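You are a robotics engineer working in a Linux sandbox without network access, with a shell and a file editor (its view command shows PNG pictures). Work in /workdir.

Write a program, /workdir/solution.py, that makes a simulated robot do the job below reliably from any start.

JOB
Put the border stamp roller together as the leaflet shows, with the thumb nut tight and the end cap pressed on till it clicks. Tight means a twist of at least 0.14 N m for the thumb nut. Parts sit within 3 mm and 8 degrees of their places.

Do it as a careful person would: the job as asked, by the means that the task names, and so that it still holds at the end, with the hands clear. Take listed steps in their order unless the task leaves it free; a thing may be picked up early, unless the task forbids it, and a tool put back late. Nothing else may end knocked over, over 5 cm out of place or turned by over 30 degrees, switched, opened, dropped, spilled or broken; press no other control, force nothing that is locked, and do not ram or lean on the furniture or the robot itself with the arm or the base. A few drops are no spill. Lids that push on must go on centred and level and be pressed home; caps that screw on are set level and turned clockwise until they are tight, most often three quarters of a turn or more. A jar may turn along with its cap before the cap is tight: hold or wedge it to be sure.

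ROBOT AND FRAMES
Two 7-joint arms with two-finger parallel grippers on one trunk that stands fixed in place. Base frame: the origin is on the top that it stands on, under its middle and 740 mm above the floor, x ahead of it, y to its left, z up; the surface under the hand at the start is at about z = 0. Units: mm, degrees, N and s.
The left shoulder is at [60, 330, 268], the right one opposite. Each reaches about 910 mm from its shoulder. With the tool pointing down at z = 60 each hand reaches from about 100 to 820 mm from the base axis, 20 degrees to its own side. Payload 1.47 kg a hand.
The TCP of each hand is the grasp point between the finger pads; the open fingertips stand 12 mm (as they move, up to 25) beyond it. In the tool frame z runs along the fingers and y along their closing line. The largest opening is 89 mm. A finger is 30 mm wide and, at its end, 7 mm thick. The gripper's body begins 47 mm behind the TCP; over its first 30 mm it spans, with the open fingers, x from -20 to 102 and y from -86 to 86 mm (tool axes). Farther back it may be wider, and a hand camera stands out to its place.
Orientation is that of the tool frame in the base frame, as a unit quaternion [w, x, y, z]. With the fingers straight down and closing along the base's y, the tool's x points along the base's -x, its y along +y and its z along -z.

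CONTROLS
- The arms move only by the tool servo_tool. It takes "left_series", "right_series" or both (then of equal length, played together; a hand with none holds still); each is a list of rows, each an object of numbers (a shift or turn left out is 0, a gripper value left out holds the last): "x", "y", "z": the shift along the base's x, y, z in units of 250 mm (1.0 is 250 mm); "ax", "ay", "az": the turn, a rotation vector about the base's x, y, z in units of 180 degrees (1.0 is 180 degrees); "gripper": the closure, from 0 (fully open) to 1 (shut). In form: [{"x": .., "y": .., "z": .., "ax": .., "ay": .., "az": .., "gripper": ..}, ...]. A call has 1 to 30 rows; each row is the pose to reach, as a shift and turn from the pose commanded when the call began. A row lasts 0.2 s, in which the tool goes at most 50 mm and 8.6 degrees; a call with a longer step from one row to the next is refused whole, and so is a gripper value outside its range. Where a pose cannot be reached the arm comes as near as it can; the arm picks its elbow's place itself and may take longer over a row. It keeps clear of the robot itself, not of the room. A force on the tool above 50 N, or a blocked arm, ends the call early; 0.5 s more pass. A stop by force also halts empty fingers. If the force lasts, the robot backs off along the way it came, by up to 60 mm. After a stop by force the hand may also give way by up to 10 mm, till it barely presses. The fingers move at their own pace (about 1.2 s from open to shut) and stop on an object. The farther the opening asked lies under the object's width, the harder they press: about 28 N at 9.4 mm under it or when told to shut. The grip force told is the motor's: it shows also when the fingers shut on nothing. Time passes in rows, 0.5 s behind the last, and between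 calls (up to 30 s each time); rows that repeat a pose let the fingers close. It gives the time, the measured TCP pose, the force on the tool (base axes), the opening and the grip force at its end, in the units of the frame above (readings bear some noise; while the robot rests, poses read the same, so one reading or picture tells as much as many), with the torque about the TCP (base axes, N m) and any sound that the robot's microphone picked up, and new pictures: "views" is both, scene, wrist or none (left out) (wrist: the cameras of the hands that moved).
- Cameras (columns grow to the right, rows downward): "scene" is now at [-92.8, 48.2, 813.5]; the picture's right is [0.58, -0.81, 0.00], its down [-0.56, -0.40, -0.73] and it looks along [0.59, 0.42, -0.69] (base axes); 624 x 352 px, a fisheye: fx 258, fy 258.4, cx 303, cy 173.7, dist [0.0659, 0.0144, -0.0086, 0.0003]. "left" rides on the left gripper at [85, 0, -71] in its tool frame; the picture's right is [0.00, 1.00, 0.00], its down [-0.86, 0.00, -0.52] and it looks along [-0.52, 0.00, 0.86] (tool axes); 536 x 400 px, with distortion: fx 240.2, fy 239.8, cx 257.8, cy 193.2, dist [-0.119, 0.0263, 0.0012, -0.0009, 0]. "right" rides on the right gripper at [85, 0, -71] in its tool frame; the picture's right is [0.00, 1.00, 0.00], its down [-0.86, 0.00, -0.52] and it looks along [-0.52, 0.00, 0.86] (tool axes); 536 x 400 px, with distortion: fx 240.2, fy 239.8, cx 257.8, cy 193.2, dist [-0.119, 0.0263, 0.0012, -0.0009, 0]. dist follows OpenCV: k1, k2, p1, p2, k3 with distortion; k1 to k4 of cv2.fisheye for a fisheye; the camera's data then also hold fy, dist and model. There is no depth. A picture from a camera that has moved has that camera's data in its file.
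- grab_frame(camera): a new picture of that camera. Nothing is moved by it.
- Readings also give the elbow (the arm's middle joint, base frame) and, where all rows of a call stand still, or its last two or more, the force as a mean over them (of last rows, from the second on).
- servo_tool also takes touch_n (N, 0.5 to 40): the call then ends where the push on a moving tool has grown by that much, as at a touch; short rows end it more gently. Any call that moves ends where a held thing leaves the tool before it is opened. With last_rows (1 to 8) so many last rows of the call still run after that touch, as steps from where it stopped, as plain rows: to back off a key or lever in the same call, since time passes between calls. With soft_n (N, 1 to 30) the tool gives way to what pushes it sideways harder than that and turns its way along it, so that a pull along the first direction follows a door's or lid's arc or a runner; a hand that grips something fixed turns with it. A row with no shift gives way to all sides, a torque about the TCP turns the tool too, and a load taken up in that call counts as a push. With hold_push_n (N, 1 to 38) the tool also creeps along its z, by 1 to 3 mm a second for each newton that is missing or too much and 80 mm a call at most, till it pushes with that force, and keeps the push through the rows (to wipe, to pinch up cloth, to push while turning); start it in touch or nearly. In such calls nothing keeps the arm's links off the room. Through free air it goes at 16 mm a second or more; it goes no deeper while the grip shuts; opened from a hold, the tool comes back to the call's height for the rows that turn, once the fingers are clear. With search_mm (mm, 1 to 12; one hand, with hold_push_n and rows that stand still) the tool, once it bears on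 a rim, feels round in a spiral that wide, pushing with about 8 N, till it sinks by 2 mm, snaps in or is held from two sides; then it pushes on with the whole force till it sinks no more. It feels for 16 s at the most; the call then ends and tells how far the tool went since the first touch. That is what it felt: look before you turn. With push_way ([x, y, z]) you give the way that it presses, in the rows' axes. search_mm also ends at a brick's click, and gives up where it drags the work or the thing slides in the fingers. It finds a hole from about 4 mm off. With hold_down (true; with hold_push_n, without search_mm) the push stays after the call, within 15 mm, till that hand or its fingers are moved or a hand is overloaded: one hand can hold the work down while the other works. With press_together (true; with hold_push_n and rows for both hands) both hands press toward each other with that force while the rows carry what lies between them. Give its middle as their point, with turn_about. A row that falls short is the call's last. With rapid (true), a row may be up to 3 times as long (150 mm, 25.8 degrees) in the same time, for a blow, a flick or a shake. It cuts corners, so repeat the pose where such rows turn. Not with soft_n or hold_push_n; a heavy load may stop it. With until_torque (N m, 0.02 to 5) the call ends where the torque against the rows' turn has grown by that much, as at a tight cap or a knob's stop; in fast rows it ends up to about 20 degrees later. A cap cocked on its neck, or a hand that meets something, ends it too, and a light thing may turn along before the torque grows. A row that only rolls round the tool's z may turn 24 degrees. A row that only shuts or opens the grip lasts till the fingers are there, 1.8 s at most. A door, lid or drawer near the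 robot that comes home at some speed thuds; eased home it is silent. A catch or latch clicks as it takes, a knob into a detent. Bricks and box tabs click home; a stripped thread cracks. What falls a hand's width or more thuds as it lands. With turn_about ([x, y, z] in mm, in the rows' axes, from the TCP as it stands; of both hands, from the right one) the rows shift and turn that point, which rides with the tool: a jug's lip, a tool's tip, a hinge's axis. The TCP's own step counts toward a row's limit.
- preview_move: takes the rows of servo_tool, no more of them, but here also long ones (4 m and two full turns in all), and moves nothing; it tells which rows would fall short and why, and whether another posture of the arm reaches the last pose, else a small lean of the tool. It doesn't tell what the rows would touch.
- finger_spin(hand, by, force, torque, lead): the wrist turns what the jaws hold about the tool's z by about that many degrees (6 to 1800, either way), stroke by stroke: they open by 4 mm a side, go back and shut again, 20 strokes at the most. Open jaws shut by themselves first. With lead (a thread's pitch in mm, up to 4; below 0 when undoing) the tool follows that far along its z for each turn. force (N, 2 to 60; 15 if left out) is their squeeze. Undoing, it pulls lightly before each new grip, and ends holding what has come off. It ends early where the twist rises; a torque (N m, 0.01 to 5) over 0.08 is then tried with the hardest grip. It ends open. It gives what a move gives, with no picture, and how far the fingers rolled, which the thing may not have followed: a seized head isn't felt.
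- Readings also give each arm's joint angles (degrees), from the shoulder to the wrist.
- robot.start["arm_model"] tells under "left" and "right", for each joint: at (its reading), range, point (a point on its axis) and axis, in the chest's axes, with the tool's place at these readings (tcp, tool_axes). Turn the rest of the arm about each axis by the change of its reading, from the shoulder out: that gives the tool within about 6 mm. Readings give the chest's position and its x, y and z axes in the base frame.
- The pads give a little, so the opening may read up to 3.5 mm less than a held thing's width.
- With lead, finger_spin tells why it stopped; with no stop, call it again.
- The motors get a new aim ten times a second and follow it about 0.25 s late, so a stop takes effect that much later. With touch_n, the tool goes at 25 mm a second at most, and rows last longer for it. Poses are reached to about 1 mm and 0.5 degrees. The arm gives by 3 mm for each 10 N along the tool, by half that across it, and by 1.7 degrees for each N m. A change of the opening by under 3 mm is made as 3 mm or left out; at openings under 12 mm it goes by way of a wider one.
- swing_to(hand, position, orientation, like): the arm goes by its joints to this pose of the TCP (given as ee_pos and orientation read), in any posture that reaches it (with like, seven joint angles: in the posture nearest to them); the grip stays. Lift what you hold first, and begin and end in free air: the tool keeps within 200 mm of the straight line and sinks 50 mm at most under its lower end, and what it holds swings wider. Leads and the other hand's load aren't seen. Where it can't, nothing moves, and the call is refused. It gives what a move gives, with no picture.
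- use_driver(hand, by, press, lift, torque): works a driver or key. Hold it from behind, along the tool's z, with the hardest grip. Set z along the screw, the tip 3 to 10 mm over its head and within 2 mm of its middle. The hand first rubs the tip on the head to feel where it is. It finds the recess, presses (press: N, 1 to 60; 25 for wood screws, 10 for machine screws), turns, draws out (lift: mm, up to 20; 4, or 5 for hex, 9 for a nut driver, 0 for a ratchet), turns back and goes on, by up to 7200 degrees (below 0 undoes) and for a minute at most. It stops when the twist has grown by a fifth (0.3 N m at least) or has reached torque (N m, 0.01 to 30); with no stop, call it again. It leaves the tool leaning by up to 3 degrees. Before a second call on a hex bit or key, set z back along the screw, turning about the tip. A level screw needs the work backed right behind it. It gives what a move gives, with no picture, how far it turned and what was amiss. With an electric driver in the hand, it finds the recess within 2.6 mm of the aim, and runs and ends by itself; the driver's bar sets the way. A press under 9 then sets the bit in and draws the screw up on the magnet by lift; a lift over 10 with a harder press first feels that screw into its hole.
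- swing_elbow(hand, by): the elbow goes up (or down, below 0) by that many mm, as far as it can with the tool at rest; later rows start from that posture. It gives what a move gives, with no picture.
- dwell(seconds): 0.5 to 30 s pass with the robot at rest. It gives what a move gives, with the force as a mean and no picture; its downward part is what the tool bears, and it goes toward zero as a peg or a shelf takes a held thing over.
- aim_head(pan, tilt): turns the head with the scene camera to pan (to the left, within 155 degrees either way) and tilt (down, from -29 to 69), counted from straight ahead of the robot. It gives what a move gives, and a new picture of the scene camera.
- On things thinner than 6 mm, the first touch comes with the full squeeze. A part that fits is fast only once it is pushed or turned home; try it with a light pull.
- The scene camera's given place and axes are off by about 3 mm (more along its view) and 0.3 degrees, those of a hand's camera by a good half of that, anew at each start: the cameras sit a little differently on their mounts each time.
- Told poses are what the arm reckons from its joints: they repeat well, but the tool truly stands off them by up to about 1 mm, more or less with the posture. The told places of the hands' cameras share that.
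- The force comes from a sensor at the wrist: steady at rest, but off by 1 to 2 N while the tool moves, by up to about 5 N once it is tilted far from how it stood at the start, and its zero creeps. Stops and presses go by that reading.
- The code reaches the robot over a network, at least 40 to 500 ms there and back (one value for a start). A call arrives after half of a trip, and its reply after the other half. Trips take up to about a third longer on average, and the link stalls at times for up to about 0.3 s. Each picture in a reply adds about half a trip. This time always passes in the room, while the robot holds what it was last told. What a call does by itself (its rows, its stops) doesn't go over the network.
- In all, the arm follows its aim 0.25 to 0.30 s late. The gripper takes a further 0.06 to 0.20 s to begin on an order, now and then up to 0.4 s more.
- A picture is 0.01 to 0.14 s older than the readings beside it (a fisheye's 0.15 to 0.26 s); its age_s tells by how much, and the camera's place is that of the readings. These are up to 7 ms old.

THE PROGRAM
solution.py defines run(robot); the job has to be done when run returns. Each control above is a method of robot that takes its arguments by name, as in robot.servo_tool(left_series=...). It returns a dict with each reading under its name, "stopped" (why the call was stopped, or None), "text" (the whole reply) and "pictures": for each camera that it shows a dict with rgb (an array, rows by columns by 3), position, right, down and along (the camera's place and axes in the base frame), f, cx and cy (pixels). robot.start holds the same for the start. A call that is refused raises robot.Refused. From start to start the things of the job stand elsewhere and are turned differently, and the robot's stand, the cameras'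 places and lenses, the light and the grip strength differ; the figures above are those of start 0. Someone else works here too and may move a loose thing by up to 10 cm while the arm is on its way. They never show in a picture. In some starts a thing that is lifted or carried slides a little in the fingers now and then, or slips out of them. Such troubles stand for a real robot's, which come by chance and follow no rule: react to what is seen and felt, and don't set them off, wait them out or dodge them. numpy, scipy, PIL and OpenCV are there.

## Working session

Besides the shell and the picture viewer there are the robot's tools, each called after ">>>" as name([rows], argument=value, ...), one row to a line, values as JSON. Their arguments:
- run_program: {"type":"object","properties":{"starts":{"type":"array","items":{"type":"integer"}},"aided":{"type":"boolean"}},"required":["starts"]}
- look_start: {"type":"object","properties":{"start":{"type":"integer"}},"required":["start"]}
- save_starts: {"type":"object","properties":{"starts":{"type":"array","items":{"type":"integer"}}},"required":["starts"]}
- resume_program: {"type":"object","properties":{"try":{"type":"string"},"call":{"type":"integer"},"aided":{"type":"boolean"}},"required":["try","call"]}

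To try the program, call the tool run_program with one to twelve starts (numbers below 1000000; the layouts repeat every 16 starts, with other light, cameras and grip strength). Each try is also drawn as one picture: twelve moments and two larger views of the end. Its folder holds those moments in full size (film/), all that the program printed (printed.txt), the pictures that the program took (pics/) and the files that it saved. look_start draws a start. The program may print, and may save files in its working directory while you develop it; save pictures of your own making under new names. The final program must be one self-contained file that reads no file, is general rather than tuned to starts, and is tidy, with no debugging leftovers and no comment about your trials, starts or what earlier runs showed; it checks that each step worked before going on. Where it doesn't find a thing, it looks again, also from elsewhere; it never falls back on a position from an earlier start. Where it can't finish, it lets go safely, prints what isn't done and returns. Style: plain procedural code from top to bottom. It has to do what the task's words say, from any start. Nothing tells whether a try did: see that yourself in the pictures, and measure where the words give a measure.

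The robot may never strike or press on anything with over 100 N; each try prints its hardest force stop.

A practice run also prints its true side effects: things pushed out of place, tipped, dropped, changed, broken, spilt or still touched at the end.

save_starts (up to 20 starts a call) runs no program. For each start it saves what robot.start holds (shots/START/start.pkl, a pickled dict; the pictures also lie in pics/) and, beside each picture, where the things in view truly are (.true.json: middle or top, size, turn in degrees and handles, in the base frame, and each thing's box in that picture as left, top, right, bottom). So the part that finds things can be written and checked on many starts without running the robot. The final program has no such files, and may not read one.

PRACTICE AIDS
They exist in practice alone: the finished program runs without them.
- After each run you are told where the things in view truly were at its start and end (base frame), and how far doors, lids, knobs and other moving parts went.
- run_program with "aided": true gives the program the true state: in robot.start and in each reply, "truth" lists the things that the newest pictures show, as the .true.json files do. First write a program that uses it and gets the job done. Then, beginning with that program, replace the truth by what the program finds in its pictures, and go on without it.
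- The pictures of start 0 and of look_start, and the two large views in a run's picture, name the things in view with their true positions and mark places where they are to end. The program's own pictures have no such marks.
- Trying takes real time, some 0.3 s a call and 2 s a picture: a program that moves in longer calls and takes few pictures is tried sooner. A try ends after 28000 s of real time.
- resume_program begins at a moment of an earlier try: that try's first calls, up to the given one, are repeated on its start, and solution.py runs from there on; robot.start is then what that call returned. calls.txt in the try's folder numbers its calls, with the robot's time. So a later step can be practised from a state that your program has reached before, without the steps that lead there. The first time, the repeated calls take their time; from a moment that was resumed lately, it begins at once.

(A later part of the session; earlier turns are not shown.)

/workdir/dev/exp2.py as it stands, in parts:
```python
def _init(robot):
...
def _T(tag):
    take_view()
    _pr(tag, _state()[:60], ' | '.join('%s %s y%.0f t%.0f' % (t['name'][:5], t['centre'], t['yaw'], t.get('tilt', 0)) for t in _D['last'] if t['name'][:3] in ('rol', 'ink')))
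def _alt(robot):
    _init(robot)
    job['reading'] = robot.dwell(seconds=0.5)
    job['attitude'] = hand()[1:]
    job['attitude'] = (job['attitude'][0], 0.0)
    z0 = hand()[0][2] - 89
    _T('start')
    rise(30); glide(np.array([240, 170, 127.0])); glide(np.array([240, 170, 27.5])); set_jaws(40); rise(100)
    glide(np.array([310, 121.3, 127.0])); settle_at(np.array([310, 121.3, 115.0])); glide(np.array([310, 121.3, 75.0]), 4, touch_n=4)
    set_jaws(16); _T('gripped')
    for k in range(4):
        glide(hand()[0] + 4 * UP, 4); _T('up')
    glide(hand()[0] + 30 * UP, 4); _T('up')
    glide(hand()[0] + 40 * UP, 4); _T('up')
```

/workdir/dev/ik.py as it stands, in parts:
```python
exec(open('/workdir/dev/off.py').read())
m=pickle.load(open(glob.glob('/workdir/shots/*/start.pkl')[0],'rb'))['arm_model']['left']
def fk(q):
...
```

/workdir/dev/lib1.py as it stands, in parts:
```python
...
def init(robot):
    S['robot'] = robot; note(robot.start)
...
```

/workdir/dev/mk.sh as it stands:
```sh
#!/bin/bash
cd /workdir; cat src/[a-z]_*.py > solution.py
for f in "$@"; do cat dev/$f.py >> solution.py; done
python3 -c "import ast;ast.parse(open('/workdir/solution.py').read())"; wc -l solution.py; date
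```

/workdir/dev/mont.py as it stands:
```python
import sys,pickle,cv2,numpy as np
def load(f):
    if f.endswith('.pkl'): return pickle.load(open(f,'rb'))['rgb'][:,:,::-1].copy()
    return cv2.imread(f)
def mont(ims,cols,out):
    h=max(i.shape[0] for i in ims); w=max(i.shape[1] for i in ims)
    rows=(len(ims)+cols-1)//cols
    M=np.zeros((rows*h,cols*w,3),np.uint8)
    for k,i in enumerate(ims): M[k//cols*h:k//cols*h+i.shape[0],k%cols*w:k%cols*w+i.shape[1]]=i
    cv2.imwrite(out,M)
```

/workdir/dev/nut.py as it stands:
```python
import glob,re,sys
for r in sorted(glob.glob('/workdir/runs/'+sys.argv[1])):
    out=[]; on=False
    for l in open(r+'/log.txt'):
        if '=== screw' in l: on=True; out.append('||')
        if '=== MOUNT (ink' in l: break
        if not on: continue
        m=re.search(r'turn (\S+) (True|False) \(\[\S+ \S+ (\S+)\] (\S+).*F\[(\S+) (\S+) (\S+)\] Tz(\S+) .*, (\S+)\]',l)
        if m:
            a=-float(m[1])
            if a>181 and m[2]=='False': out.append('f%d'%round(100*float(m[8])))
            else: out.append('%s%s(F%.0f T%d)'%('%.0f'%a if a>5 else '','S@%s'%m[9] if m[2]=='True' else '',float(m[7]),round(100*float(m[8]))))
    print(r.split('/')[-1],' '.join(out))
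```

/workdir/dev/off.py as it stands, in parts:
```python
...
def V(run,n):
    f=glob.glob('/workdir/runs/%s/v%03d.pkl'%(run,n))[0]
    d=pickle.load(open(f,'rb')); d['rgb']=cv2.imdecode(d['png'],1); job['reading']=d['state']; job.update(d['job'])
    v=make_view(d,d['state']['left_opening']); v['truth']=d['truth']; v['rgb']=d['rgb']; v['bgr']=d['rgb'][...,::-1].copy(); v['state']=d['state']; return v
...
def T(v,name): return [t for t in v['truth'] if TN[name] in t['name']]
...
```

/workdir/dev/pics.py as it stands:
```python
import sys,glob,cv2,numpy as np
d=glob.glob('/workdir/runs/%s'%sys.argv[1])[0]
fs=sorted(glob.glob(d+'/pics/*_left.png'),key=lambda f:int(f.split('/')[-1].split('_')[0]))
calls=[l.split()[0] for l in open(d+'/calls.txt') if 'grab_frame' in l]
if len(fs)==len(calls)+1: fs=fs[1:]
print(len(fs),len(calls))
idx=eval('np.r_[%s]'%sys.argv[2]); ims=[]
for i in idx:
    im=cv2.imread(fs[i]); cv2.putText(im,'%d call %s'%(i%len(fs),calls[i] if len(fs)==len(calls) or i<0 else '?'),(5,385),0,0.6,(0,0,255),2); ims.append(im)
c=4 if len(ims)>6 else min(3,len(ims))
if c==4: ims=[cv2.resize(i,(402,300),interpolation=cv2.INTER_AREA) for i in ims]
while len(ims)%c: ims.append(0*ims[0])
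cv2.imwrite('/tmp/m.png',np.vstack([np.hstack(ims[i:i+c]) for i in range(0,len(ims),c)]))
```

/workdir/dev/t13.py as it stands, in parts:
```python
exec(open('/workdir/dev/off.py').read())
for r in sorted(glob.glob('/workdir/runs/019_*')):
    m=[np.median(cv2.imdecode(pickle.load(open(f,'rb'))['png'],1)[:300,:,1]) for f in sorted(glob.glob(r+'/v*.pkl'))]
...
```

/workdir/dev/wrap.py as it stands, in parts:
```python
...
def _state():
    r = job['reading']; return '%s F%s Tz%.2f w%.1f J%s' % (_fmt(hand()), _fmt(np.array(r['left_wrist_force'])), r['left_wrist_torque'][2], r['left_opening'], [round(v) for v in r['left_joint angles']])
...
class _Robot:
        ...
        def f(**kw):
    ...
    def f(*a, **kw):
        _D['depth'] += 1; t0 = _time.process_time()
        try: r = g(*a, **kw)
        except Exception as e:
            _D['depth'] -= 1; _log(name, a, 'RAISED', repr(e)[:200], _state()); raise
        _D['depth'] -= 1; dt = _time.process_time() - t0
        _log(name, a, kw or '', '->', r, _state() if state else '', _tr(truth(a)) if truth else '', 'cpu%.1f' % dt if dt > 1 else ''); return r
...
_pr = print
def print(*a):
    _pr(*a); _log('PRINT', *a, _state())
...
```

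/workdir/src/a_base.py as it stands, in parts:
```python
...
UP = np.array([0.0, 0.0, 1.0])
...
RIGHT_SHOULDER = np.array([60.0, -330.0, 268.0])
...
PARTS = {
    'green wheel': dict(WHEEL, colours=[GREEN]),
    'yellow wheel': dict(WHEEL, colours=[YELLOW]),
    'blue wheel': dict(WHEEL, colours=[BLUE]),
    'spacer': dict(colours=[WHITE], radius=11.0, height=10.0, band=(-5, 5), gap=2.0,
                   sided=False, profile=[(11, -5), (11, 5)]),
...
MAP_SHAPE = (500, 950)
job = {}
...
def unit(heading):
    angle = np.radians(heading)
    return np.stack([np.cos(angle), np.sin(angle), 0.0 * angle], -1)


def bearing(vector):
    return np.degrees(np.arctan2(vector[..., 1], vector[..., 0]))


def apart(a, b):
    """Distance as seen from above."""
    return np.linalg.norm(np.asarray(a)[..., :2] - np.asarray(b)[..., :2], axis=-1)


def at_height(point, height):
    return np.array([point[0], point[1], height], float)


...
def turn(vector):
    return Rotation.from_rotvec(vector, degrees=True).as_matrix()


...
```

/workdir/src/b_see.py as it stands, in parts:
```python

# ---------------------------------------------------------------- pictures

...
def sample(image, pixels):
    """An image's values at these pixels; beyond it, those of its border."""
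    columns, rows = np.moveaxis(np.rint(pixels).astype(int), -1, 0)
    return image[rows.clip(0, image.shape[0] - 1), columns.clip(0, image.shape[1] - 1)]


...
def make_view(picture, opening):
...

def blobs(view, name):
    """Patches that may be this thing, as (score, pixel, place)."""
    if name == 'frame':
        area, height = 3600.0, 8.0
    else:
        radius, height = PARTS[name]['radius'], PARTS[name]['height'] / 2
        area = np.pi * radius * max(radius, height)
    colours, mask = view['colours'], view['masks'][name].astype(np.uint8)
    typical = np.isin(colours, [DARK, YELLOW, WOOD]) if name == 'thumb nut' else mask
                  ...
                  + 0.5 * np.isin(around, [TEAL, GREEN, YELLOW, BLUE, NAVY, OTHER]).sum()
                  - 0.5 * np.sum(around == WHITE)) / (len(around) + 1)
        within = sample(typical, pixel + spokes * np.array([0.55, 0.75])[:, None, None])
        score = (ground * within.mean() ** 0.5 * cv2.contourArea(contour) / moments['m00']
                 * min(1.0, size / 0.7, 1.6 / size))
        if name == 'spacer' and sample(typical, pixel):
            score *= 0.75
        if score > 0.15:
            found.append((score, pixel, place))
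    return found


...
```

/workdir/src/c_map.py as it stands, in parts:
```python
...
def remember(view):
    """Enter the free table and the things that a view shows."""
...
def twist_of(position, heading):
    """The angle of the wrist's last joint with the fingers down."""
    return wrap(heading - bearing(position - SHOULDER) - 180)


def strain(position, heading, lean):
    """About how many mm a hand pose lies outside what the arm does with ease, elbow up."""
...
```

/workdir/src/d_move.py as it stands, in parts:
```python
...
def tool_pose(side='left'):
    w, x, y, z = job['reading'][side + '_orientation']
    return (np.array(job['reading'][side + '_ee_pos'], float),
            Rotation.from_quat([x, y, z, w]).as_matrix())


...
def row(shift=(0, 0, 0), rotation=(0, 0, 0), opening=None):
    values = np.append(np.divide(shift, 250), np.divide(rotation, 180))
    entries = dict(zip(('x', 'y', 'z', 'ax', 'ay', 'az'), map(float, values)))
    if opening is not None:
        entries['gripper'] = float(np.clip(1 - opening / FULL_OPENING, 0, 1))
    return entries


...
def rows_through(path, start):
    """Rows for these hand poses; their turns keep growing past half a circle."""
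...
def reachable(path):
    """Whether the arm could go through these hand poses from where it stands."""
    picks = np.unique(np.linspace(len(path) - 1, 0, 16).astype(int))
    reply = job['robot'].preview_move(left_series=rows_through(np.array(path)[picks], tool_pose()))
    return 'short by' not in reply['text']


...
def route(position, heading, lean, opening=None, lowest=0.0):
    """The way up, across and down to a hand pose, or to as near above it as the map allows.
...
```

```bash
cd /workdir/dev && cat >> off.py <<'E'
import json
def P(run,i,opening=89.0):
    d=glob.glob('/workdir/runs/'+run)[0]
    fs=sorted(glob.glob(d+'/pics/*_left.png'),key=lambda f:int(f.split('/')[-1].split('_')[0]))[1:]
    p=json.load(open(fs[i][:-3]+'json')); bgr=cv2.imread(fs[i]); p['rgb']=bgr[...,::-1]
    A=np.column_stack([p[k] for k in('right','down','along')])@np.array([[0,1,0],[-.857,0,-.515],[-.515,0,.857]])
    job['reading']={'left_ee_pos':np.array(p['position'])-A@[85,0,-71],'left_orientation':Rotation.from_matrix(A).as_quat(scalar_first=True),'left_opening':opening,'left_joint angles':[0]*7}
    v=make_view(p,opening); v['bgr']=bgr; return v
def fresh():
    names=['frame',*PARTS]
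    job.update({'sounds': [], 'upset': False,'mount': np.zeros(6), 'table tones': [], 'surveys': 0,'ground': np.full(MAP_SHAPE, 255, np.uint8),
      'sightings': {name: [] for name in names}, 'misses': {name: [] for name in names},'searches': dict.fromkeys(names, 0), 'tried grips': [],
      'frame': None, 'held': None, 'released': None, 'mounted': []})
E
cat > /tmp/t.py <<'E'
import sys; sys.path.insert(0,'/workdir/dev'); exec(open('/workdir/dev/off.py').read())
fresh()
for i in list(range(0,8))+[19,20,23,24,25,26,27,31]+list(range(37,66)):
    v=P('026_start2006',i); job['sightings']['spacer']=[]; remember(v)
    print(i,int(v['pose'][0][2]),' '.join('%.2f(%d,%d)'%(s,p[0],p[1]) for s,p in sorted(job['sightings']['spacer'],key=lambda e:-e[0]) if s>0.1))
E
python3 /tmp/t.py
```

```text
0 330 0.82(414,141)
1 330 0.84(238,-179) 0.50(415,145) 0.14(352,-95) 0.13(233,-38)
2 330 0.80(233,-179) 0.52(410,143) 0.38(121,-11) 0.32(279,87)
3 329 0.83(410,142) 0.32(312,358)
4 331 0.82(410,138) 0.36(266,-9)
5 330 0.23(409,134)
6 192 0.86(415,140) 0.18(236,-63)
7 192 0.89(412,141)
19 192 0.90(410,137)
20 192 0.89(411,138) 0.43(380,284) 0.11(616,34)
23 310 0.83(238,-182) 0.53(166,-33) 0.50(289,-23) 0.41(243,-48) 0.32(322,-70) 0.28(362,-64) 0.24(375,-249) 0.21(286,52) 0.18(476,-182) 0.13(189,-381) 0.12(385,94)
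24 192 0.86(238,-183) 0.54(319,-101) 0.42(166,-30) 0.20(295,-20) 0.13(381,-61)
25 192 0.87(238,-183) 0.51(319,-100) 0.41(165,-31) 0.17(296,-19) 0.13(380,-62)
26 192 0.91(234,-180) 0.59(283,-102) 0.56(336,-93) 0.48(424,-236) 0.22(414,-58) 0.18(160,-25)
27 193 0.89(237,-179) 0.34(385,-242) 0.25(324,-257) 0.25(239,-328) 0.13(169,-31)
31 191 0.51(319,-100) 0.41(165,-30) 0.17(295,-19) 0.13(380,-61) 0.12(170,-101)
37 192 0.50(318,-101) 0.40(165,-30) 0.39(295,-27) 0.13(382,-58)
38 193 0.55(471,-127) 0.45(441,61) 0.39(362,60) 0.39(464,-178) 0.14(293,-68)
39 193 0.54(376,-97) 0.43(280,-104) 0.38(372,37) 0.38(159,-70) 0.20(161,-28)
40 310 0.47(432,121) 0.27(162,-32)
41 193 0.55(318,-101) 0.38(165,-30) 0.35(294,-27) 0.13(381,-57)
42 192 0.55(378,114) 0.20(340,1)
43 191 0.44(351,53) 0.38(450,-99) 0.25(281,-100) 0.16(156,-27) 0.15(286,-56)
44 196 0.43(366,127) 0.11(291,-75)
45 196 0.48(375,-96) 0.31(303,59) 0.25(161,-29) 0.25(469,-133) 0.14(305,-65)
46 310 0.27(161,-33) 0.16(298,-71) 0.16(434,-329)
47 193 0.56(319,-102) 0.37(165,-30) 0.16(296,-21)
48 192 0.37(367,-82) 0.25(282,-111) 0.12(285,-54)
49 192 0.50(447,-100) 0.38(417,-132) 0.13(352,-95)
50 310 0.34(333,-97) 0.28(198,-57) 0.17(260,-61) 0.15(266,-120)
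51 193 0.52(319,-101) 0.37(165,-30) 0.36(295,-27) 0.16(380,-58)
52 193 0.26(294,19) 0.18(338,-109)
53 192 0.14(313,-33)
54 310 0.34(317,-24) 0.12(371,-242)
55 192 0.54(319,-102) 0.40(165,-30) 0.12(381,-58)
56 192 0.25(416,110)
57 192 0.51(377,58)
58 312 0.17(157,-32)
59 193 0.53(319,-102) 0.39(165,-30) 0.13(381,-58)
60 192 
61 192 0.53(351,48) 0.40(301,42) 0.35(334,210) 0.11(242,41)
62 311 0.41(241,360) 0.11(274,-88)
63 192 0.54(317,-102) 0.39(165,-30) 0.33(294,-25) 0.11(383,-57)
64 192 0.51(85,-22) 0.40(160,-31)
65 192 0.40(182,-53) 0.39(158,-37) 0.20(300,-91)
```

```bash
cd /workdir/dev && nproc && cat > /tmp/t.py <<'E'
import sys; sys.path.insert(0,'/workdir/dev'); exec(open('/workdir/dev/off.py').read())
src=open('/workdir/src/b_see.py').read(); i=src.index('def blobs'); j=src.index('# ------',i)
exec(src[i:j].replace('def blobs','def blobs2').replace("found.append((score, pixel, place))","""lg=np.log(view['tones'].mean(2)+12)
            step=sample(lg,pixel+spokes-2*outward)-sample(lg,pixel+spokes+3*outward)
            ins=sample(colours, pixel + spokes * np.array([0.55, 0.75])[:, None, None])
            found.append((score,place,np.median(step),np.percentile(step,25),np.mean(ins==WHITE),np.mean(ins==TABLE),np.mean(np.isin(ins,[WOOD,YELLOW,BOARD])),size,ground,sample(typical,pixel)))"""))
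def one(r):
    out=[]
    if r.startswith('026'):
        fresh()
        for i in list(range(0,8))+[19,20,23,24,25,26,27]+list(range(37,66)):
            v=P(r,i)
            for b in blobs2(v,'spacer'):
                k=2 if apart(b[1],(162,-31))<12 and i>22 else 1 if min(apart(b[1],q) for q in[(410,140),(236,-178)])<12 else 0
                out.append((k,r,i,*b[1][:2],b[0],*b[2:]))
        return out
    for n in list(range(1,12))+list(range(12,45,2)):
        v=V(r,n)
        if job['held']: continue
        for b in blobs2(v,'spacer'):
            t=[t for t in T(v,'spacer') if apart(t['centre'],b[1])<25]
            if t and t[0]['centre'][2]>20: continue
            if not -20<b[1][0]<680: continue
            out.append((0 if not t or apart(t[0]['centre'],b[1])>18 else 2 if 30<t[0].get('tilt',0)<150 else 1,r,n,*b[1][:2],b[0],*b[2:]))
    return out
from multiprocessing import Pool
rs=[os.path.basename(r) for r in glob.glob('/workdir/runs/02[45]_*')+glob.glob('/workdir/runs/019_*')]+['026_start2006']
with Pool(4) as p: D=sum(p.map(one,rs),[])
pickle.dump(D,open('/tmp/sp.pkl','wb'))
for k in (1,2,0):
    A=np.array([d[5:] for d in D if d[0]==k and (k or d[5]>0.35)],float); print(k,len(A),'score step step25 white table wood size ground filled')
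    print(np.percentile(A,[2,10,50,90,98],axis=0))
E
timeout 550 python3 /tmp/t.py
```

```text
2
1 449 score step step25 white table wood size ground filled
[[ 0.25  0.21 -0.47  0.77  0.    0.    0.45  0.77  0.  ]
 [ 0.63  0.38  0.26  0.95  0.    0.    0.55  0.89  0.  ]
 [ 0.94  0.58  0.52  1.    0.    0.    0.85  0.97  0.  ]
 [ 0.98  0.85  0.75  1.    0.    0.    1.11  1.    0.  ]
 [ 0.98  0.98  0.87  1.    0.03  0.04  1.33  1.    1.  ]]
2 20 score step step25 white table wood size ground filled
[[0.24 0.25 0.15 0.73 0.   0.   0.32 0.63 1.  ]
 [0.28 0.31 0.2  0.94 0.   0.   0.34 0.8  1.  ]
 [0.46 0.46 0.37 1.   0.   0.   0.52 0.89 1.  ]
 [0.49 0.51 0.44 1.   0.   0.   0.6  0.98 1.  ]
 [0.6  0.59 0.49 1.   0.   0.   0.78 0.99 1.  ]]
0 673 score step step25 white table wood size ground filled
[[ 0.35 -0.   -0.06  0.    0.    0.    0.4   0.55  1.  ]
 [ 0.37  0.01 -0.02  0.    0.    0.    0.49  0.67  1.  ]
 [ 0.49  0.04  0.01  0.    1.    0.    0.84  0.93  1.  ]
 [ 0.64  0.22  0.04  0.    1.    0.    1.78  0.99  1.  ]
 [ 0.67  0.49  0.23  0.94  1.    1.    2.46  1.    1.  ]]
```

```bash
cd /workdir && python3 - <<'E'
import pickle,numpy as np
D=pickle.load(open('/tmp/sp.pkl','rb'))
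for d in sorted([d for d in D if d[0]],key=lambda d:d[8])[:8]: print(d[:3],np.round(np.array(d[3:],float),2))
print()
for d in sorted([d for d in D if not d[0] and d[8]>0.4],key=lambda d:-d[5]*d[8]**.5)[:12]: print(d[:3],np.round(np.array(d[3:],float),2).tolist())
E
python3 dev/pics.py 026_start2006 97:129:2
```

```text
(1, '025_start80', 38) [3.3824e+02 4.3542e+02 7.0000e-01 5.8000e-01 3.3000e-01 0.0000e+00
 0.0000e+00 5.0000e-02 8.4000e-01 7.6000e-01 0.0000e+00]
(1, '019_start74', 32) [4.5299e+02 1.8845e+02 8.8000e-01 5.3000e-01 4.1000e-01 0.0000e+00
 0.0000e+00 0.0000e+00 9.6000e-01 9.4000e-01 0.0000e+00]
(1, '019_start74', 38) [ 3.9888e+02  2.0607e+02  4.1000e-01  2.3000e-01 -6.0000e-02  0.0000e+00
  0.0000e+00  1.2000e-01  9.1000e-01  7.3000e-01  0.0000e+00]
(1, '025_start85', 12) [1.9652e+02 5.0596e+02 5.0000e-01 5.5000e-01 1.0000e-02 6.6000e-01
 2.8000e-01 0.0000e+00 1.1300e+00 8.8000e-01 1.0000e+00]
(2, '026_start2006', 64) [160.95 -31.17   0.48   0.6    0.48   0.67   0.     0.     0.58   0.83
   1.  ]
(1, '025_start85', 11) [2.0737e+02 5.0420e+02 5.8000e-01 6.4000e-01 7.0000e-02 6.8000e-01
 3.1000e-01 0.0000e+00 1.3600e+00 9.6000e-01 1.0000e+00]
(1, '019_start75', 12) [ 4.2584e+02 -3.4780e+01  1.6000e-01  1.6000e-01 -2.5000e-01  6.8000e-01
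  0.0000e+00  0.0000e+00  4.0000e-01  6.3000e-01  0.0000e+00]
(1, '025_start86', 11) [404.99 142.74   0.8    0.68   0.53   0.7    0.     0.     0.85   0.82
   0.  ]

(0, '024_start3', 7) [240.03, 98.23, 0.85, 0.73, 0.7, 1.0, 0.0, 0.0, 0.7, 0.86, 0.0]
(0, '019_start74', 1) [109.86, 358.61, 0.49, 0.55, 0.25, 1.0, 0.0, 0.0, 0.95, 0.68, 1.0]
(0, '019_start66', 10) [537.43, 262.63, 0.51, 0.57, 0.08, 0.92, 0.0, 0.0, 0.69, 0.81, 1.0]
(0, '019_start68', 7) [290.53, 182.66, 0.52, 0.53, 0.39, 0.83, 0.0, 0.0, 0.61, 0.85, 1.0]
(0, '024_start77', 14) [319.07, 520.55, 0.46, 0.44, 0.39, 0.99, 0.0, 0.0, 0.69, 0.5, 0.0]
(0, '025_start75', 5) [55.05, -278.59, 0.46, 0.5, 0.25, 1.0, 0.0, 0.0, 0.93, 0.67, 1.0]
(0, '025_start80', 6) [544.5, 56.41, 0.45, 0.5, 0.35, 1.0, 0.0, 0.0, 0.77, 0.64, 1.0]
(0, '025_start75', 4) [54.94, -278.64, 0.44, 0.47, 0.22, 1.0, 0.0, 0.0, 0.92, 0.66, 1.0]
(0, '025_start81', 11) [548.13, 228.27, 0.48, 0.5, 0.01, 0.82, 0.06, 0.01, 1.98, 0.92, 1.0]
(0, '025_start85', 34) [394.93, 184.36, 0.49, 0.12, 0.01, 0.8, 0.0, 0.0, 0.94, 0.73, 1.0]
(0, '025_start85', 2) [442.21, -180.89, 0.43, 0.22, 0.15, 1.0, 0.0, 0.0, 1.68, 0.48, 0.0]
(0, '019_start75', 3) [54.78, -278.61, 0.43, 0.48, 0.16, 1.0, 0.0, 0.0, 0.87, 0.64, 1.0]
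141 141
```

View /tmp/m.png

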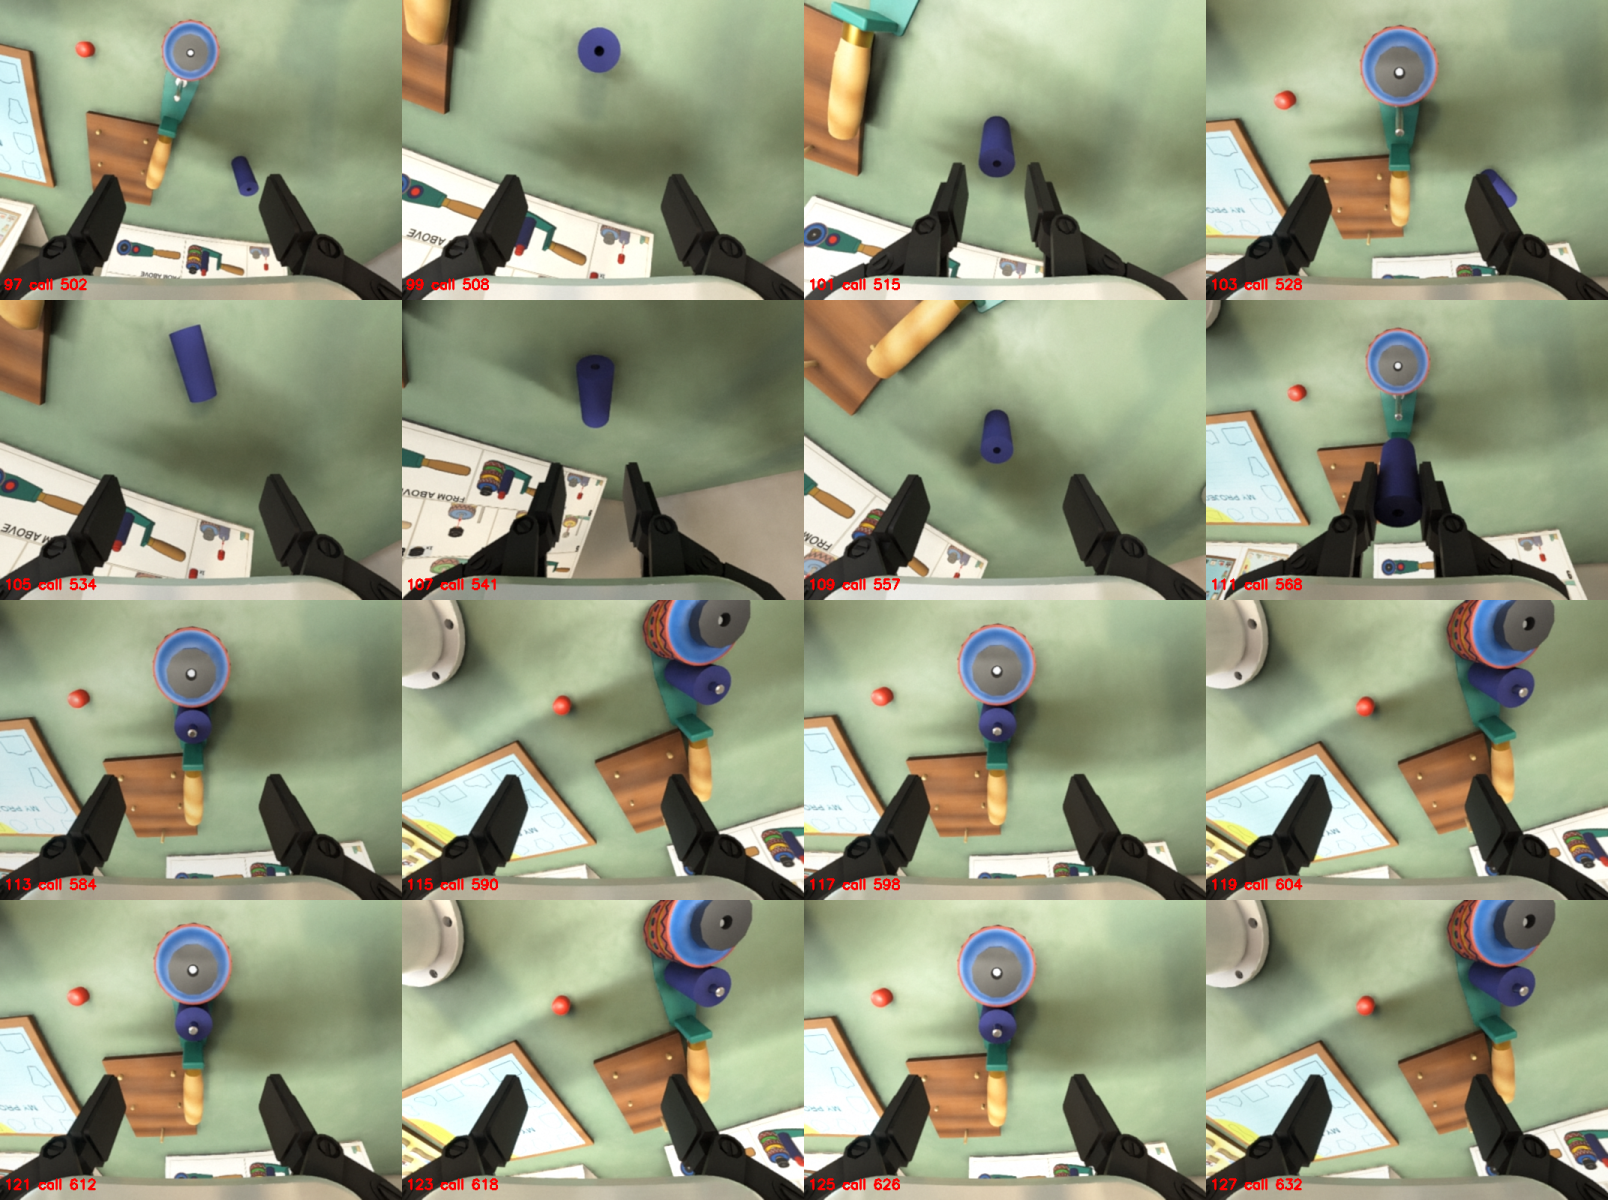

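```bash
cd /workdir && python3 dev/nut.py '025_*' | cut -c1-260 | head -40; python3 - <<'E'
s=open('dev/exp1.py').read()
i=s.index("def _T(")
open('dev/init.py','w').write(s[:i])
open('dev/exp2.py','w').write('''
def _alt(robot):
    _init(robot); job['ground'][:] = 0
    job['reading'] = robot.dwell(seconds=0.5); _pr(_state())
    job['frame'] = (np.array([175., -102, 0]), turn(-3 * UP))
    for h in range(0, 360, 30):
        p = np.array([201, -226, 50.0]); path = route(p, h, 0.0, 30)
        picks = np.unique(np.linspace(len(path) - 1, 0, 16).astype(int))
        r = robot.preview_move(left_series=rows_through(np.array(path)[picks], tool_pose()))
        _pr(h, 'twist %.0f strain %.0f' % (twist_of(p, h), strain(p, h, 0)), len(picks), r['text'][10:150].replace('\\n', '|'))
''')
E
dev/mk.sh wrap init exp2
```

```text
025_start75 || f2 f2 f2 f2 f3 f2 f2 10(F34 T3) 10(F35 T3) 10(F35 T5) 10(F35 T4) 10(F36 T7) 10(F36 T16) (F36 T17) (F37 T21) (F37 T19) (F37 T14) (F38 T13) (F37 T18) (F38 T23) (F38 T19) (F38 T30)
025_start78 || f2 f2 f3 f1 f2 f3 f2 10(F38 T3) 10(F38 T4) 10(F38 T4) 10(F35 T3) 10(F35 T14) (F35 T16) (F35 T17) (F35 T21) (F35 T25) (F35 T26)
025_start80 || f3 f3 f3 f4 f3 f2 f3 10(F34 T4) 10(F34 T5) 10(F34 T5) 10(F33 T4) 10(F33 T8) 10(F34 T19) (F34 T20) (F33 T24) (F36 T24)
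025_start81 || f2 f3 f3 f3 f4 f2 f3 10(F38 T2) 10(F38 T4) 10(F38 T4) 10(F35 T6) 10(F38 T10) (F38 T14) (F35 T16) (F35 T21) (F37 T14) (F37 T6) 10(F37 T25) (F39 T26)
025_start82 || f2 f2 f2 f0 f2 f2 f2 10(F32 T2) 10(F32 T2) 10(F35 T3) 10(F36 T4) 10(F35 T6) 10(F34 T16) (F35 T18) (F35 T23) (F35 T26)
025_start83 || f4 f2 f3 f4 f3 f4 f3 10(F37 T6) 10(F37 T3) 10(F34 T4) 10(F34 T6) 10(F34 T5) 10(F33 T9) 10(F39 T18) (F38 T20) (F39 T24) (F38 T25)
025_start85 || f2 f2 f3 f3 f3 f3 f2 10(F37 T3) 10(F38 T3) 10(F38 T4) 10(F37 T3) 10(F38 T6) 10(F38 T8) (F38 T12) (F38 T15) (F38 T16) (F33 T17) (F34 T19) (F34 T21) (F35 T22) (F35 T23)
025_start86 || f2 f2 f2 f1 f2 f1 f1 10(F34 T2) 10(F36 T2) 10(F33 T2) 10(F34 T3) 10(F34 T1) 10(F34 T2) 10(F34 T11) (F34 T13) (F34 T15) (F34 T17) (F35 T17) (F36 T18) (F36 T22) (F36 T24)
025_start89 || f3 f2 f3 f3 f3 f3 f3 10(F38 T5) 10(F34 T4) 10(F34 T4) 10(F35 T4) 10(F35 T13) (F35 T17) (F35 T20) (F35 T24) (F35 T25)
025_start90 || f5 f4 f3 f3 f4 f4 f2 10(F34 T5) 10(F34 T5) 10(F33 T5) 10(F33 T5) 10(F33 T5) 10(F33 T7) 10(F34 T14) (F32 T21) (F33 T23) (F32 T27) (F33 T25)
025_start93 || f2 f1 f2 f2 f2 f3 f3 10(F33 T3) 10(F33 T4) 10(F32 T3) 10(F33 T4) 10(F33 T13) (F33 T17) (F33 T21) (F34 T22) (F33 T22)
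025_start95 || f2 f3 f3 f3 f2 f1 f3 10(F37 T5) 10(F37 T4) 10(F37 T4) 10(F37 T6) 10(F37 T8) 10(F37 T18) (F37 T23) (F37 T24)
1625 solution.py
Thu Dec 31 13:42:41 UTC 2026
```

>>> resume_program(try="026_start2006", call=590)

```text
start 2006: the program ran to its end; ended at 764 s after 13 calls; force stops 0; side effects: none; picture: runs/032_start2006/film.png
truly, at the start (base frame, mm): roller frame middle [207.0, -51.0, 40.0], turned 176.0 degrees; green stamp wheel middle [225.0, 152.0, 7.0], turned -43.0 degrees; spacer middle [409.0, 140.0, 5.0], turned -4.0 degrees; yellow stamp wheel middle [444.0, 66.0, 7.0], turned -83.0 degrees; spacer middle [236.0, -177.0, 5.0], turned -152.0 degrees; blue stamp wheel middle [331.0, 94.0, 7.0], turned 105.0 degrees; ink roller middle [318.0, 18.0, 31.0], turned 82.0 degrees; thumb nut middle [414.0, -95.0, 14.0], turned 5.0 degrees; end cap middle [201.0, -226.0, 9.0], turned -38.0 degrees; project board middle [337.0, -450.0, 6.0], turned -90.0 degrees; peg board middle [368.0, -169.0, 18.0], turned -89.0 degrees; leaflet middle [631.0, 30.0, 133.0], turned -90.0 degrees; leaflet middle [631.0, -570.0, 133.0], turned -90.0 degrees
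truly, at the end (base frame, mm): roller frame middle [264.0, -107.0, 40.0], turned 177.0 degrees; green stamp wheel middle [175.0, -102.0, 13.0], turned -106.0 degrees; yellow stamp wheel middle [175.0, -102.0, 37.0], turned -159.0 degrees; blue stamp wheel middle [175.0, -103.0, 61.0], turned -26.0 degrees; ink roller middle [216.0, -104.0, 37.0], turned 148.0 degrees; thumb nut middle [175.0, -102.0, 77.0], turned 44.0 degrees; end cap middle [201.0, -226.0, 9.0], turned -38.0 degrees; peg board middle [368.0, -169.0, 18.0], turned -89.0 degrees; project board middle [337.0, -450.0, 6.0], turned -90.0 degrees
([234.6 -204.2 123.1] -23.90 0.27) F[0.2 0.3 0.2] Tz0.00 w88.8 J[51, 26, 24, 104, -12, 53, -124]
0 twist -104 strain 6 4 would fall short: row 4 (row 4: the arm would meet the other arm; short by 20.0 mm and 6.0 degrees; no clear posture reaches the last pose f
30 twist -74 strain 37 7 would fall short: row 6, 7 (row 6: the arm would meet the other arm; short by 7.0 mm and 4.0 degrees; no clear posture reaches the last pose
60 twist -44 strain 23 11 would fall short: row 9, 10, 11 (row 9: the arm would meet the other arm; short by 3.0 mm and 3.0 degrees; no clear posture reaches the last
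90 twist -14 strain 0 15 would fall short: row 13, 14, 15 (row 13: the arm would meet the other arm; short by 8.0 mm and 10.0 degrees; no clear posture reaches the l
120 twist 16 strain 11 16 would fall short: row 14, 15, 16 (row 14: the arm would meet the other arm; short by 6.0 mm and 10.0 degrees; no clear posture reaches the l
150 twist 46 strain 3 16 would fall short: row 14, 15, 16 (row 14: the arm would meet the other arm; short by 8.0 mm and 18.0 degrees; no clear posture reaches the l
180 twist 76 strain 0 16 would fall short: row 14, 15, 16 (row 14: the arm would meet the other arm; short by 7.0 mm and 18.0 degrees; no clear posture reaches the l
210 twist 106 strain 0 16 would fall short: row 13, 14, 15, 16 (row 13: the arm would meet the other arm; short by 4.0 mm and 11.0 degrees; no clear posture reaches t
240 twist 136 strain 0 16 would fall short: row 13, 14, 15, 16 (row 13: the arm would meet the other arm; short by 3.0 mm and 10.0 degrees; no clear posture reaches t
270 twist 166 strain 23 16 would fall short: row 13, 14, 15, 16 (row 13: the arm would meet the other arm; short by 3.0 mm and 12.0 degrees; no clear posture reaches t
300 twist -164 strain 30 5 would fall short: row 4, 5 (row 4: the arm would meet the other arm; short by 3.0 mm and 1.0 degrees; no clear posture reaches the last pose
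330 twist -134 strain 3 2 would fall short: row 2 (row 2: the arm would meet the other arm; short by 20.0 mm and 1.0 degrees; no clear posture reaches the last pose f
```

```bash
cd /workdir && grep "plan_grip (end cap" runs/025_start86/log.txt | cut -c1-220; python3 - <<'E'
import pickle,glob
for s in (0,1,2,3,6,22,38,10,13):
    d=pickle.load(open(f'/workdir/shots/{s}/start.pkl','rb')); print(s,d['right_ee_pos'],d['right_joint angles'],d['left_ee_pos'],d['arm_model']['right'][0]['point'] if isinstance(d['arm_model']['right'],list) else list(d['arm_model']['right'].values())[0][0])
open('dev/exp2.py','w').write('''
def _alt(robot):
    _init(robot); job['ground'][:] = 0
    job['reading'] = robot.dwell(seconds=0.5)
    job['frame'] = (np.array([175., -102, 0]), turn(-3 * UP))
    for b in (-45, -60, -75, -90, -30, -15):
        origin = tool_pose('right')[0]; aim = at_height(RIGHT_SHOULDER + 269 * unit(b), 340)
        sweep = b - bearing(origin - RIGHT_SHOULDER)
        job['reading'] = r = robot.servo_tool(right_series=[row(s * (aim - origin), s * sweep * UP) for s in np.linspace(0, 1, 10)[1:]])
        _pr(b, r['right_ee_pos'], r['right_joint angles'], r['right_elbow'])
        for h in (330, 90):
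            out = []
            for p in ([201, -226, 27.0], [187, -236, 27.0], [175, -246, 27.0], [220, -300, 27.0], [130, -190, 27.0]):
                path = route(np.array(p), h, 0.0, 30)
                out.append(reachable(path))
            _pr('   ', h, out)
    robot.grab_frame(camera='left'); robot.aim_head(pan=-50, tilt=60)
''')
E
dev/mk.sh wrap init exp2
```

```text
 481.4 #422 plan_grip (end cap ([201.9 -225.8 9.0] R<x-1.4 t0@0>) V78)  -> {cost=0.07 position=[201.9 -225.8 27.0] heading=-25.18 lean=0 put_lean=0.00 room=12 plain=True}   
0 [462.7, 3.7, 312.0] [30.3, 8.8, 10.3, 92.7, -1.6, 78.7, -139.2] [68.4, 730.3, 269.1] 30.34
1 [400.7, -231.5, 324.8] [76.5, -37.8, -43.7, 123.2, -25.2, 86.4, -139.0] [386.6, 59.7, 315.9] 76.46
2 [376.1, -107.2, 318.8] [48.6, -18.3, -11.4, 120.1, -3.7, 77.9, -141.5] [336.7, 200.0, 345.7] 48.62
3 [387.0, -57.8, 278.2] [35.9, -10.0, 3.6, 119.4, 0.7, 70.6, -140.8] [451.8, 413.4, 291.9] 35.9
6 [393.0, -244.8, 331.2] [74.8, -40.2, -42.3, 123.6, -25.8, 88.5, -139.3] [382.7, 82.6, 315.1] 74.76
22 [401.0, -230.9, 279.5] [76.4, -38.4, -46.7, 130.1, -27.5, 79.7, -138.0] [383.0, 82.4, 321.7] 76.41
38 [286.0, -660.8, 272.6] [-92.6, -17.8, 32.8, 124.7, 10.1, 70.7, 115.6] [460.1, 51.2, 227.2] -92.61
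10 [431.7, -167.3, 292.4] [82.6, -23.7, -49.9, 120.4, -18.4, 76.1, -140.1] [355.5, 163.6, 323.4] 82.6
13 [462.4, 11.3, 321.6] [30.3, 9.9, 11.2, 89.6, -1.9, 80.7, -138.3] [350.2, 536.8, 343.5] 30.31
1632 solution.py
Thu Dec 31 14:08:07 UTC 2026
```

>>> resume_program(try="026_start2006", call=590)

```text
start 2006: the program ran to its end; ended at 794 s after 69 calls; force stops 0; side effects: none; picture: runs/033_start2006/film.png
truly, at the start (base frame, mm): roller frame middle [207.0, -51.0, 40.0], turned 176.0 degrees; green stamp wheel middle [225.0, 152.0, 7.0], turned -43.0 degrees; spacer middle [409.0, 140.0, 5.0], turned -4.0 degrees; yellow stamp wheel middle [444.0, 66.0, 7.0], turned -83.0 degrees; spacer middle [236.0, -177.0, 5.0], turned -152.0 degrees; blue stamp wheel middle [331.0, 94.0, 7.0], turned 105.0 degrees; ink roller middle [318.0, 18.0, 31.0], turned 82.0 degrees; thumb nut middle [414.0, -95.0, 14.0], turned 5.0 degrees; end cap middle [201.0, -226.0, 9.0], turned -38.0 degrees; project board middle [337.0, -450.0, 6.0], turned -90.0 degrees; peg board middle [368.0, -169.0, 18.0], turned -89.0 degrees; leaflet middle [631.0, 30.0, 133.0], turned -90.0 degrees; leaflet middle [631.0, -570.0, 133.0], turned -90.0 degrees
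truly, at the end (base frame, mm): roller frame middle [264.0, -107.0, 40.0], turned 177.0 degrees; green stamp wheel middle [175.0, -102.0, 13.0], turned -106.0 degrees; yellow stamp wheel middle [175.0, -102.0, 37.0], turned -159.0 degrees; blue stamp wheel middle [175.0, -103.0, 61.0], turned -26.0 degrees; ink roller middle [216.0, -104.0, 37.0], turned 148.0 degrees; thumb nut middle [175.0, -102.0, 77.0], turned 44.0 degrees; end cap middle [201.0, -226.0, 9.0], turned -38.0 degrees; peg board middle [368.0, -169.0, 18.0], turned -89.0 degrees; project board middle [337.0, -450.0, 6.0], turned -90.0 degrees; leaflet middle [631.0, -570.0, 133.0], turned -90.0 degrees
-45 [250.6, -520.2, 339.7] [-72.0, -43.6, 17.3, 133.0, 11.9, 89.4, 162.3] [23.9, -167.9, 515.0]
    330 [False, False, False, False, False]
    90 [False, False, False, False, False]
-60 [194.0, -563.0, 340.2] [-81.4, -42.5, 13.5, 133.0, 9.5, 88.9, 165.1] [48.0, -169.9, 517.9]
    330 [False, False, False, False, False]
    90 [False, False, False, False, False]
-75 [129.3, -589.8, 340.0] [-97.0, -42.6, 14.0, 133.0, 9.7, 88.9, 165.0] [91.8, -172.2, 517.9]
    330 [False, False, False, False, False]
    90 [False, False, False, False, False]
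-90 [60.9, -599.3, 340.3] [-112.1, -42.6, 14.3, 132.9, 9.8, 89.0, 164.7] [131.9, -185.7, 517.9]
    330 [False, False, False, False, False]
    90 [False, False, False, False, False]
-30 [292.8, -463.8, 339.5] [-81.1, -51.6, 30.3, 132.0, 23.2, 94.9, 147.7] [55.1, -127.1, 486.0]
    330 [False, False, False, False, False]
    90 [False, False, False, False, False]
-15 [319.3, -400.3, 340.7] [-72.6, -54.5, 32.7, 131.4, 26.4, 97.3, 143.5] [22.9, -119.1, 474.2]
    330 [False, False, False, False, False]
    90 [False, False, False, False, False]
```

```bash
cd /workdir && python3 - <<'E'
s=open('dev/exp2.py').read()
s=s.replace("for b in (-45, -60, -75, -90, -30, -15):","for b, rr, z in ((-40, 420, 420), (-36, 470, 420), (-45, 470, 450)):").replace("269 * unit(b), 340","rr * unit(b), z")
open('dev/exp2.py','w').write(s)
import cv2,numpy as np,pickle,glob
ims=[cv2.resize(cv2.imread(f'runs/{r}/film.png')[600:],(800,250),interpolation=cv2.INTER_AREA) for r in '026_start2000 026_start2005 025_start93 025_start78 025_start80 025_start95 026_start2007 026_start2011'.split()]
cv2.imwrite('/tmp/m.png',np.vstack([np.hstack(ims[i:i+2]) for i in range(0,8,2)]))
for f in glob.glob('shots/*/start.pkl'):
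    d=pickle.load(open(f,'rb'))
    if d['right_ee_pos'][1]<-300: print(f,d['right_ee_pos'])
E
dev/mk.sh wrap init exp2
```

```text
shots/33/start.pkl [481.4, -352.3, 291.4]
shots/1001/start.pkl [558.1, -351.6, 255.8]
shots/38/start.pkl [286.0, -660.8, 272.6]
1632 solution.py
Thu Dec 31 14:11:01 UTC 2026
```

>>> resume_program(try="026_start2006", call=590)

```text
start 2006: the program ran to its end; ended at 780 s after 36 calls; force stops 0; side effects: none; picture: runs/034_start2006/film.png
truly, at the start (base frame, mm): roller frame middle [207.0, -51.0, 40.0], turned 176.0 degrees; green stamp wheel middle [225.0, 152.0, 7.0], turned -43.0 degrees; spacer middle [409.0, 140.0, 5.0], turned -4.0 degrees; yellow stamp wheel middle [444.0, 66.0, 7.0], turned -83.0 degrees; spacer middle [236.0, -177.0, 5.0], turned -152.0 degrees; blue stamp wheel middle [331.0, 94.0, 7.0], turned 105.0 degrees; ink roller middle [318.0, 18.0, 31.0], turned 82.0 degrees; thumb nut middle [414.0, -95.0, 14.0], turned 5.0 degrees; end cap middle [201.0, -226.0, 9.0], turned -38.0 degrees; project board middle [337.0, -450.0, 6.0], turned -90.0 degrees; peg board middle [368.0, -169.0, 18.0], turned -89.0 degrees; leaflet middle [631.0, 30.0, 133.0], turned -90.0 degrees; leaflet middle [631.0, -570.0, 133.0], turned -90.0 degrees
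truly, at the end (base frame, mm): roller frame middle [264.0, -107.0, 40.0], turned 177.0 degrees; green stamp wheel middle [175.0, -102.0, 13.0], turned -106.0 degrees; yellow stamp wheel middle [175.0, -102.0, 37.0], turned -159.0 degrees; blue stamp wheel middle [175.0, -103.0, 61.0], turned -26.0 degrees; ink roller middle [216.0, -104.0, 37.0], turned 148.0 degrees; thumb nut middle [175.0, -102.0, 77.0], turned 44.0 degrees; end cap middle [201.0, -226.0, 9.0], turned -38.0 degrees; peg board middle [368.0, -169.0, 18.0], turned -89.0 degrees; project board middle [337.0, -450.0, 6.0], turned -90.0 degrees; leaflet middle [631.0, -570.0, 133.0], turned -90.0 degrees
-40 [381.7, -599.7, 420.0] [-73.2, -10.0, 28.8, 94.5, 5.0, 94.4, 172.3] [83.0, -318.0, 565.0]
    330 [True, False, False, False, True]
    90 [True, False, False, False, False]
-36 [440.1, -606.4, 420.0] [-143.9, -32.0, 77.5, 81.8, 32.3, 103.5, 152.7] [207.9, -286.1, 522.9]
    330 [True, True, False, True, True]
    90 [True, True, False, True, False]
-45 [392.3, -663.1, 449.9] [-158.5, -29.2, 82.3, 73.5, 30.7, 108.1, 154.9] [206.1, -328.1, 526.9]
    330 [True, True, False, True, True]
    90 [True, True, False, True, False]
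```

View /tmp/m.png

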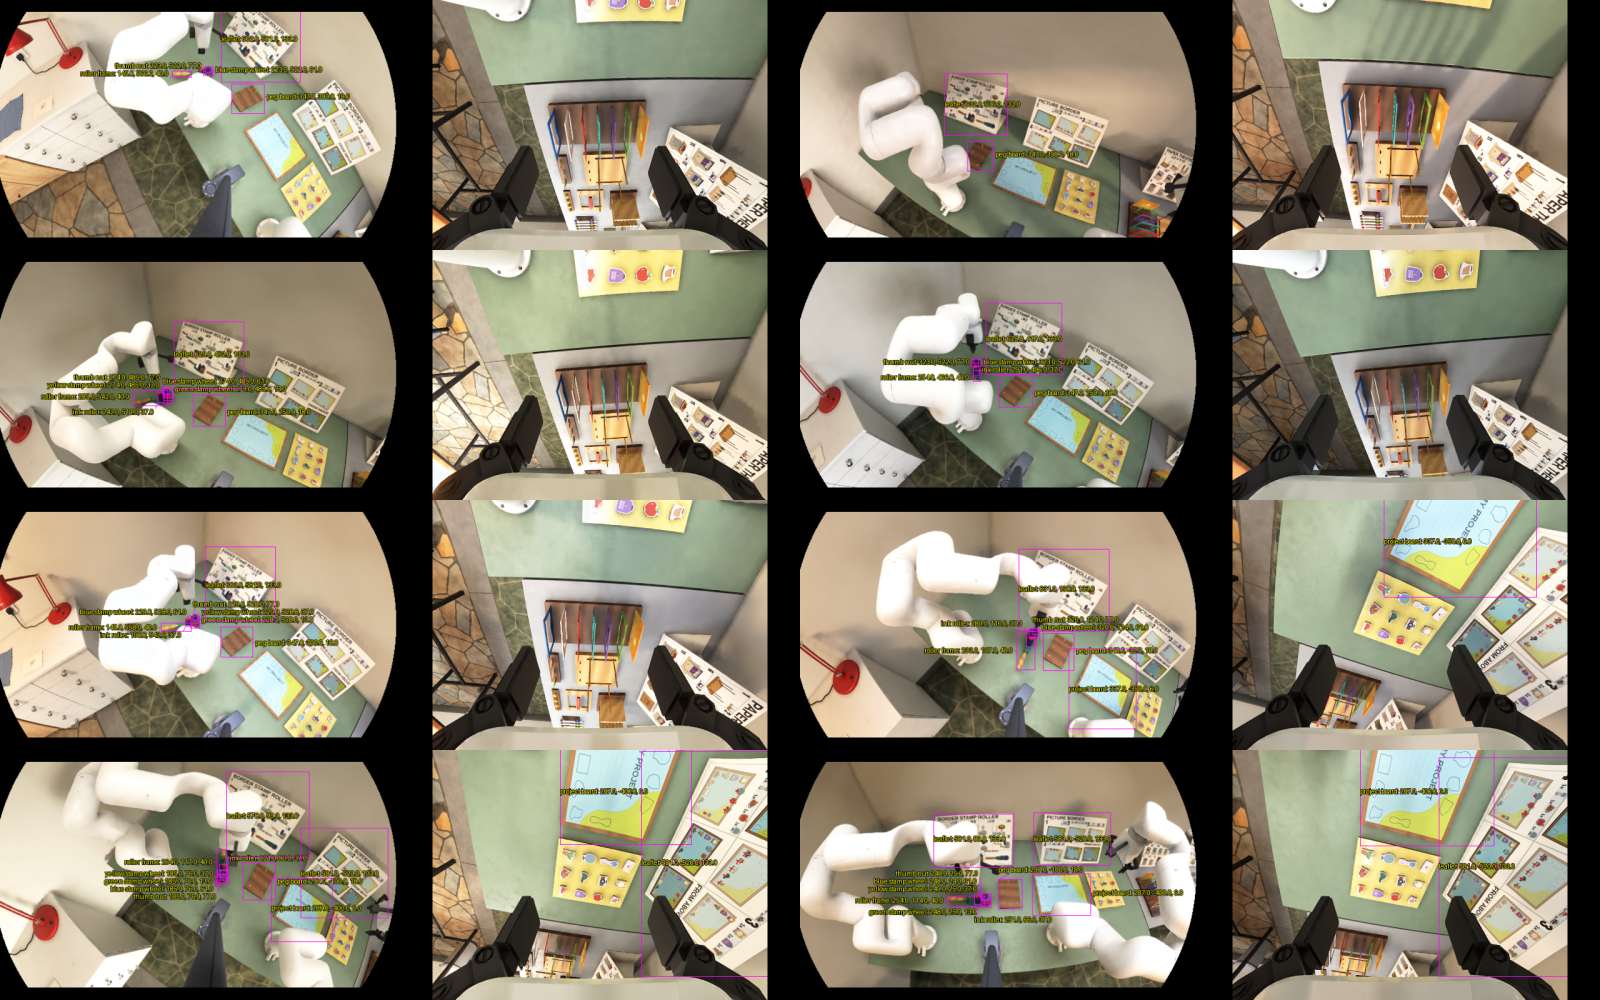

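```bash
cd /workdir && cat > dev/exp2.py <<'E'

def _alt(robot):
    _init(robot); job['ground'][:] = 0
    job['reading'] = robot.dwell(seconds=0.5)
    job['frame'] = (np.array([175., -102, 0]), turn(-3 * UP))
    origin = tool_pose('right')[0]; aim = np.array([310., -690, 430])
    job['reading'] = r = robot.servo_tool(right_series=[row(s * (aim - origin)) for s in np.linspace(0, 1, 10)[1:]])
    for j in (-150, -110, -55, 0, 40, 80):
        try: job['reading'] = r = robot.swing_to(hand='right', position=aim.tolist(), orientation=[0, 0, 1, 0], like=[j, 0, -55 - j, 90, 0, 90, 125])
        except robot.Refused as e: _pr(j, e); continue
        _pr(j, r['right_ee_pos'], r['right_joint angles'], r['right_elbow'])
        _pr('   ', [[int(reachable(route(np.array(p), h, 0.0, 30))) for p in ([201, -226, 27.0], [187, -236, 27.0], [175, -246, 27.0], [220, -300, 27.0], [130, -190, 27.0])] for h in (330, 90)])
E
dev/mk.sh wrap init exp2
```

```text
1627 solution.py
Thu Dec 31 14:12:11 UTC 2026
```

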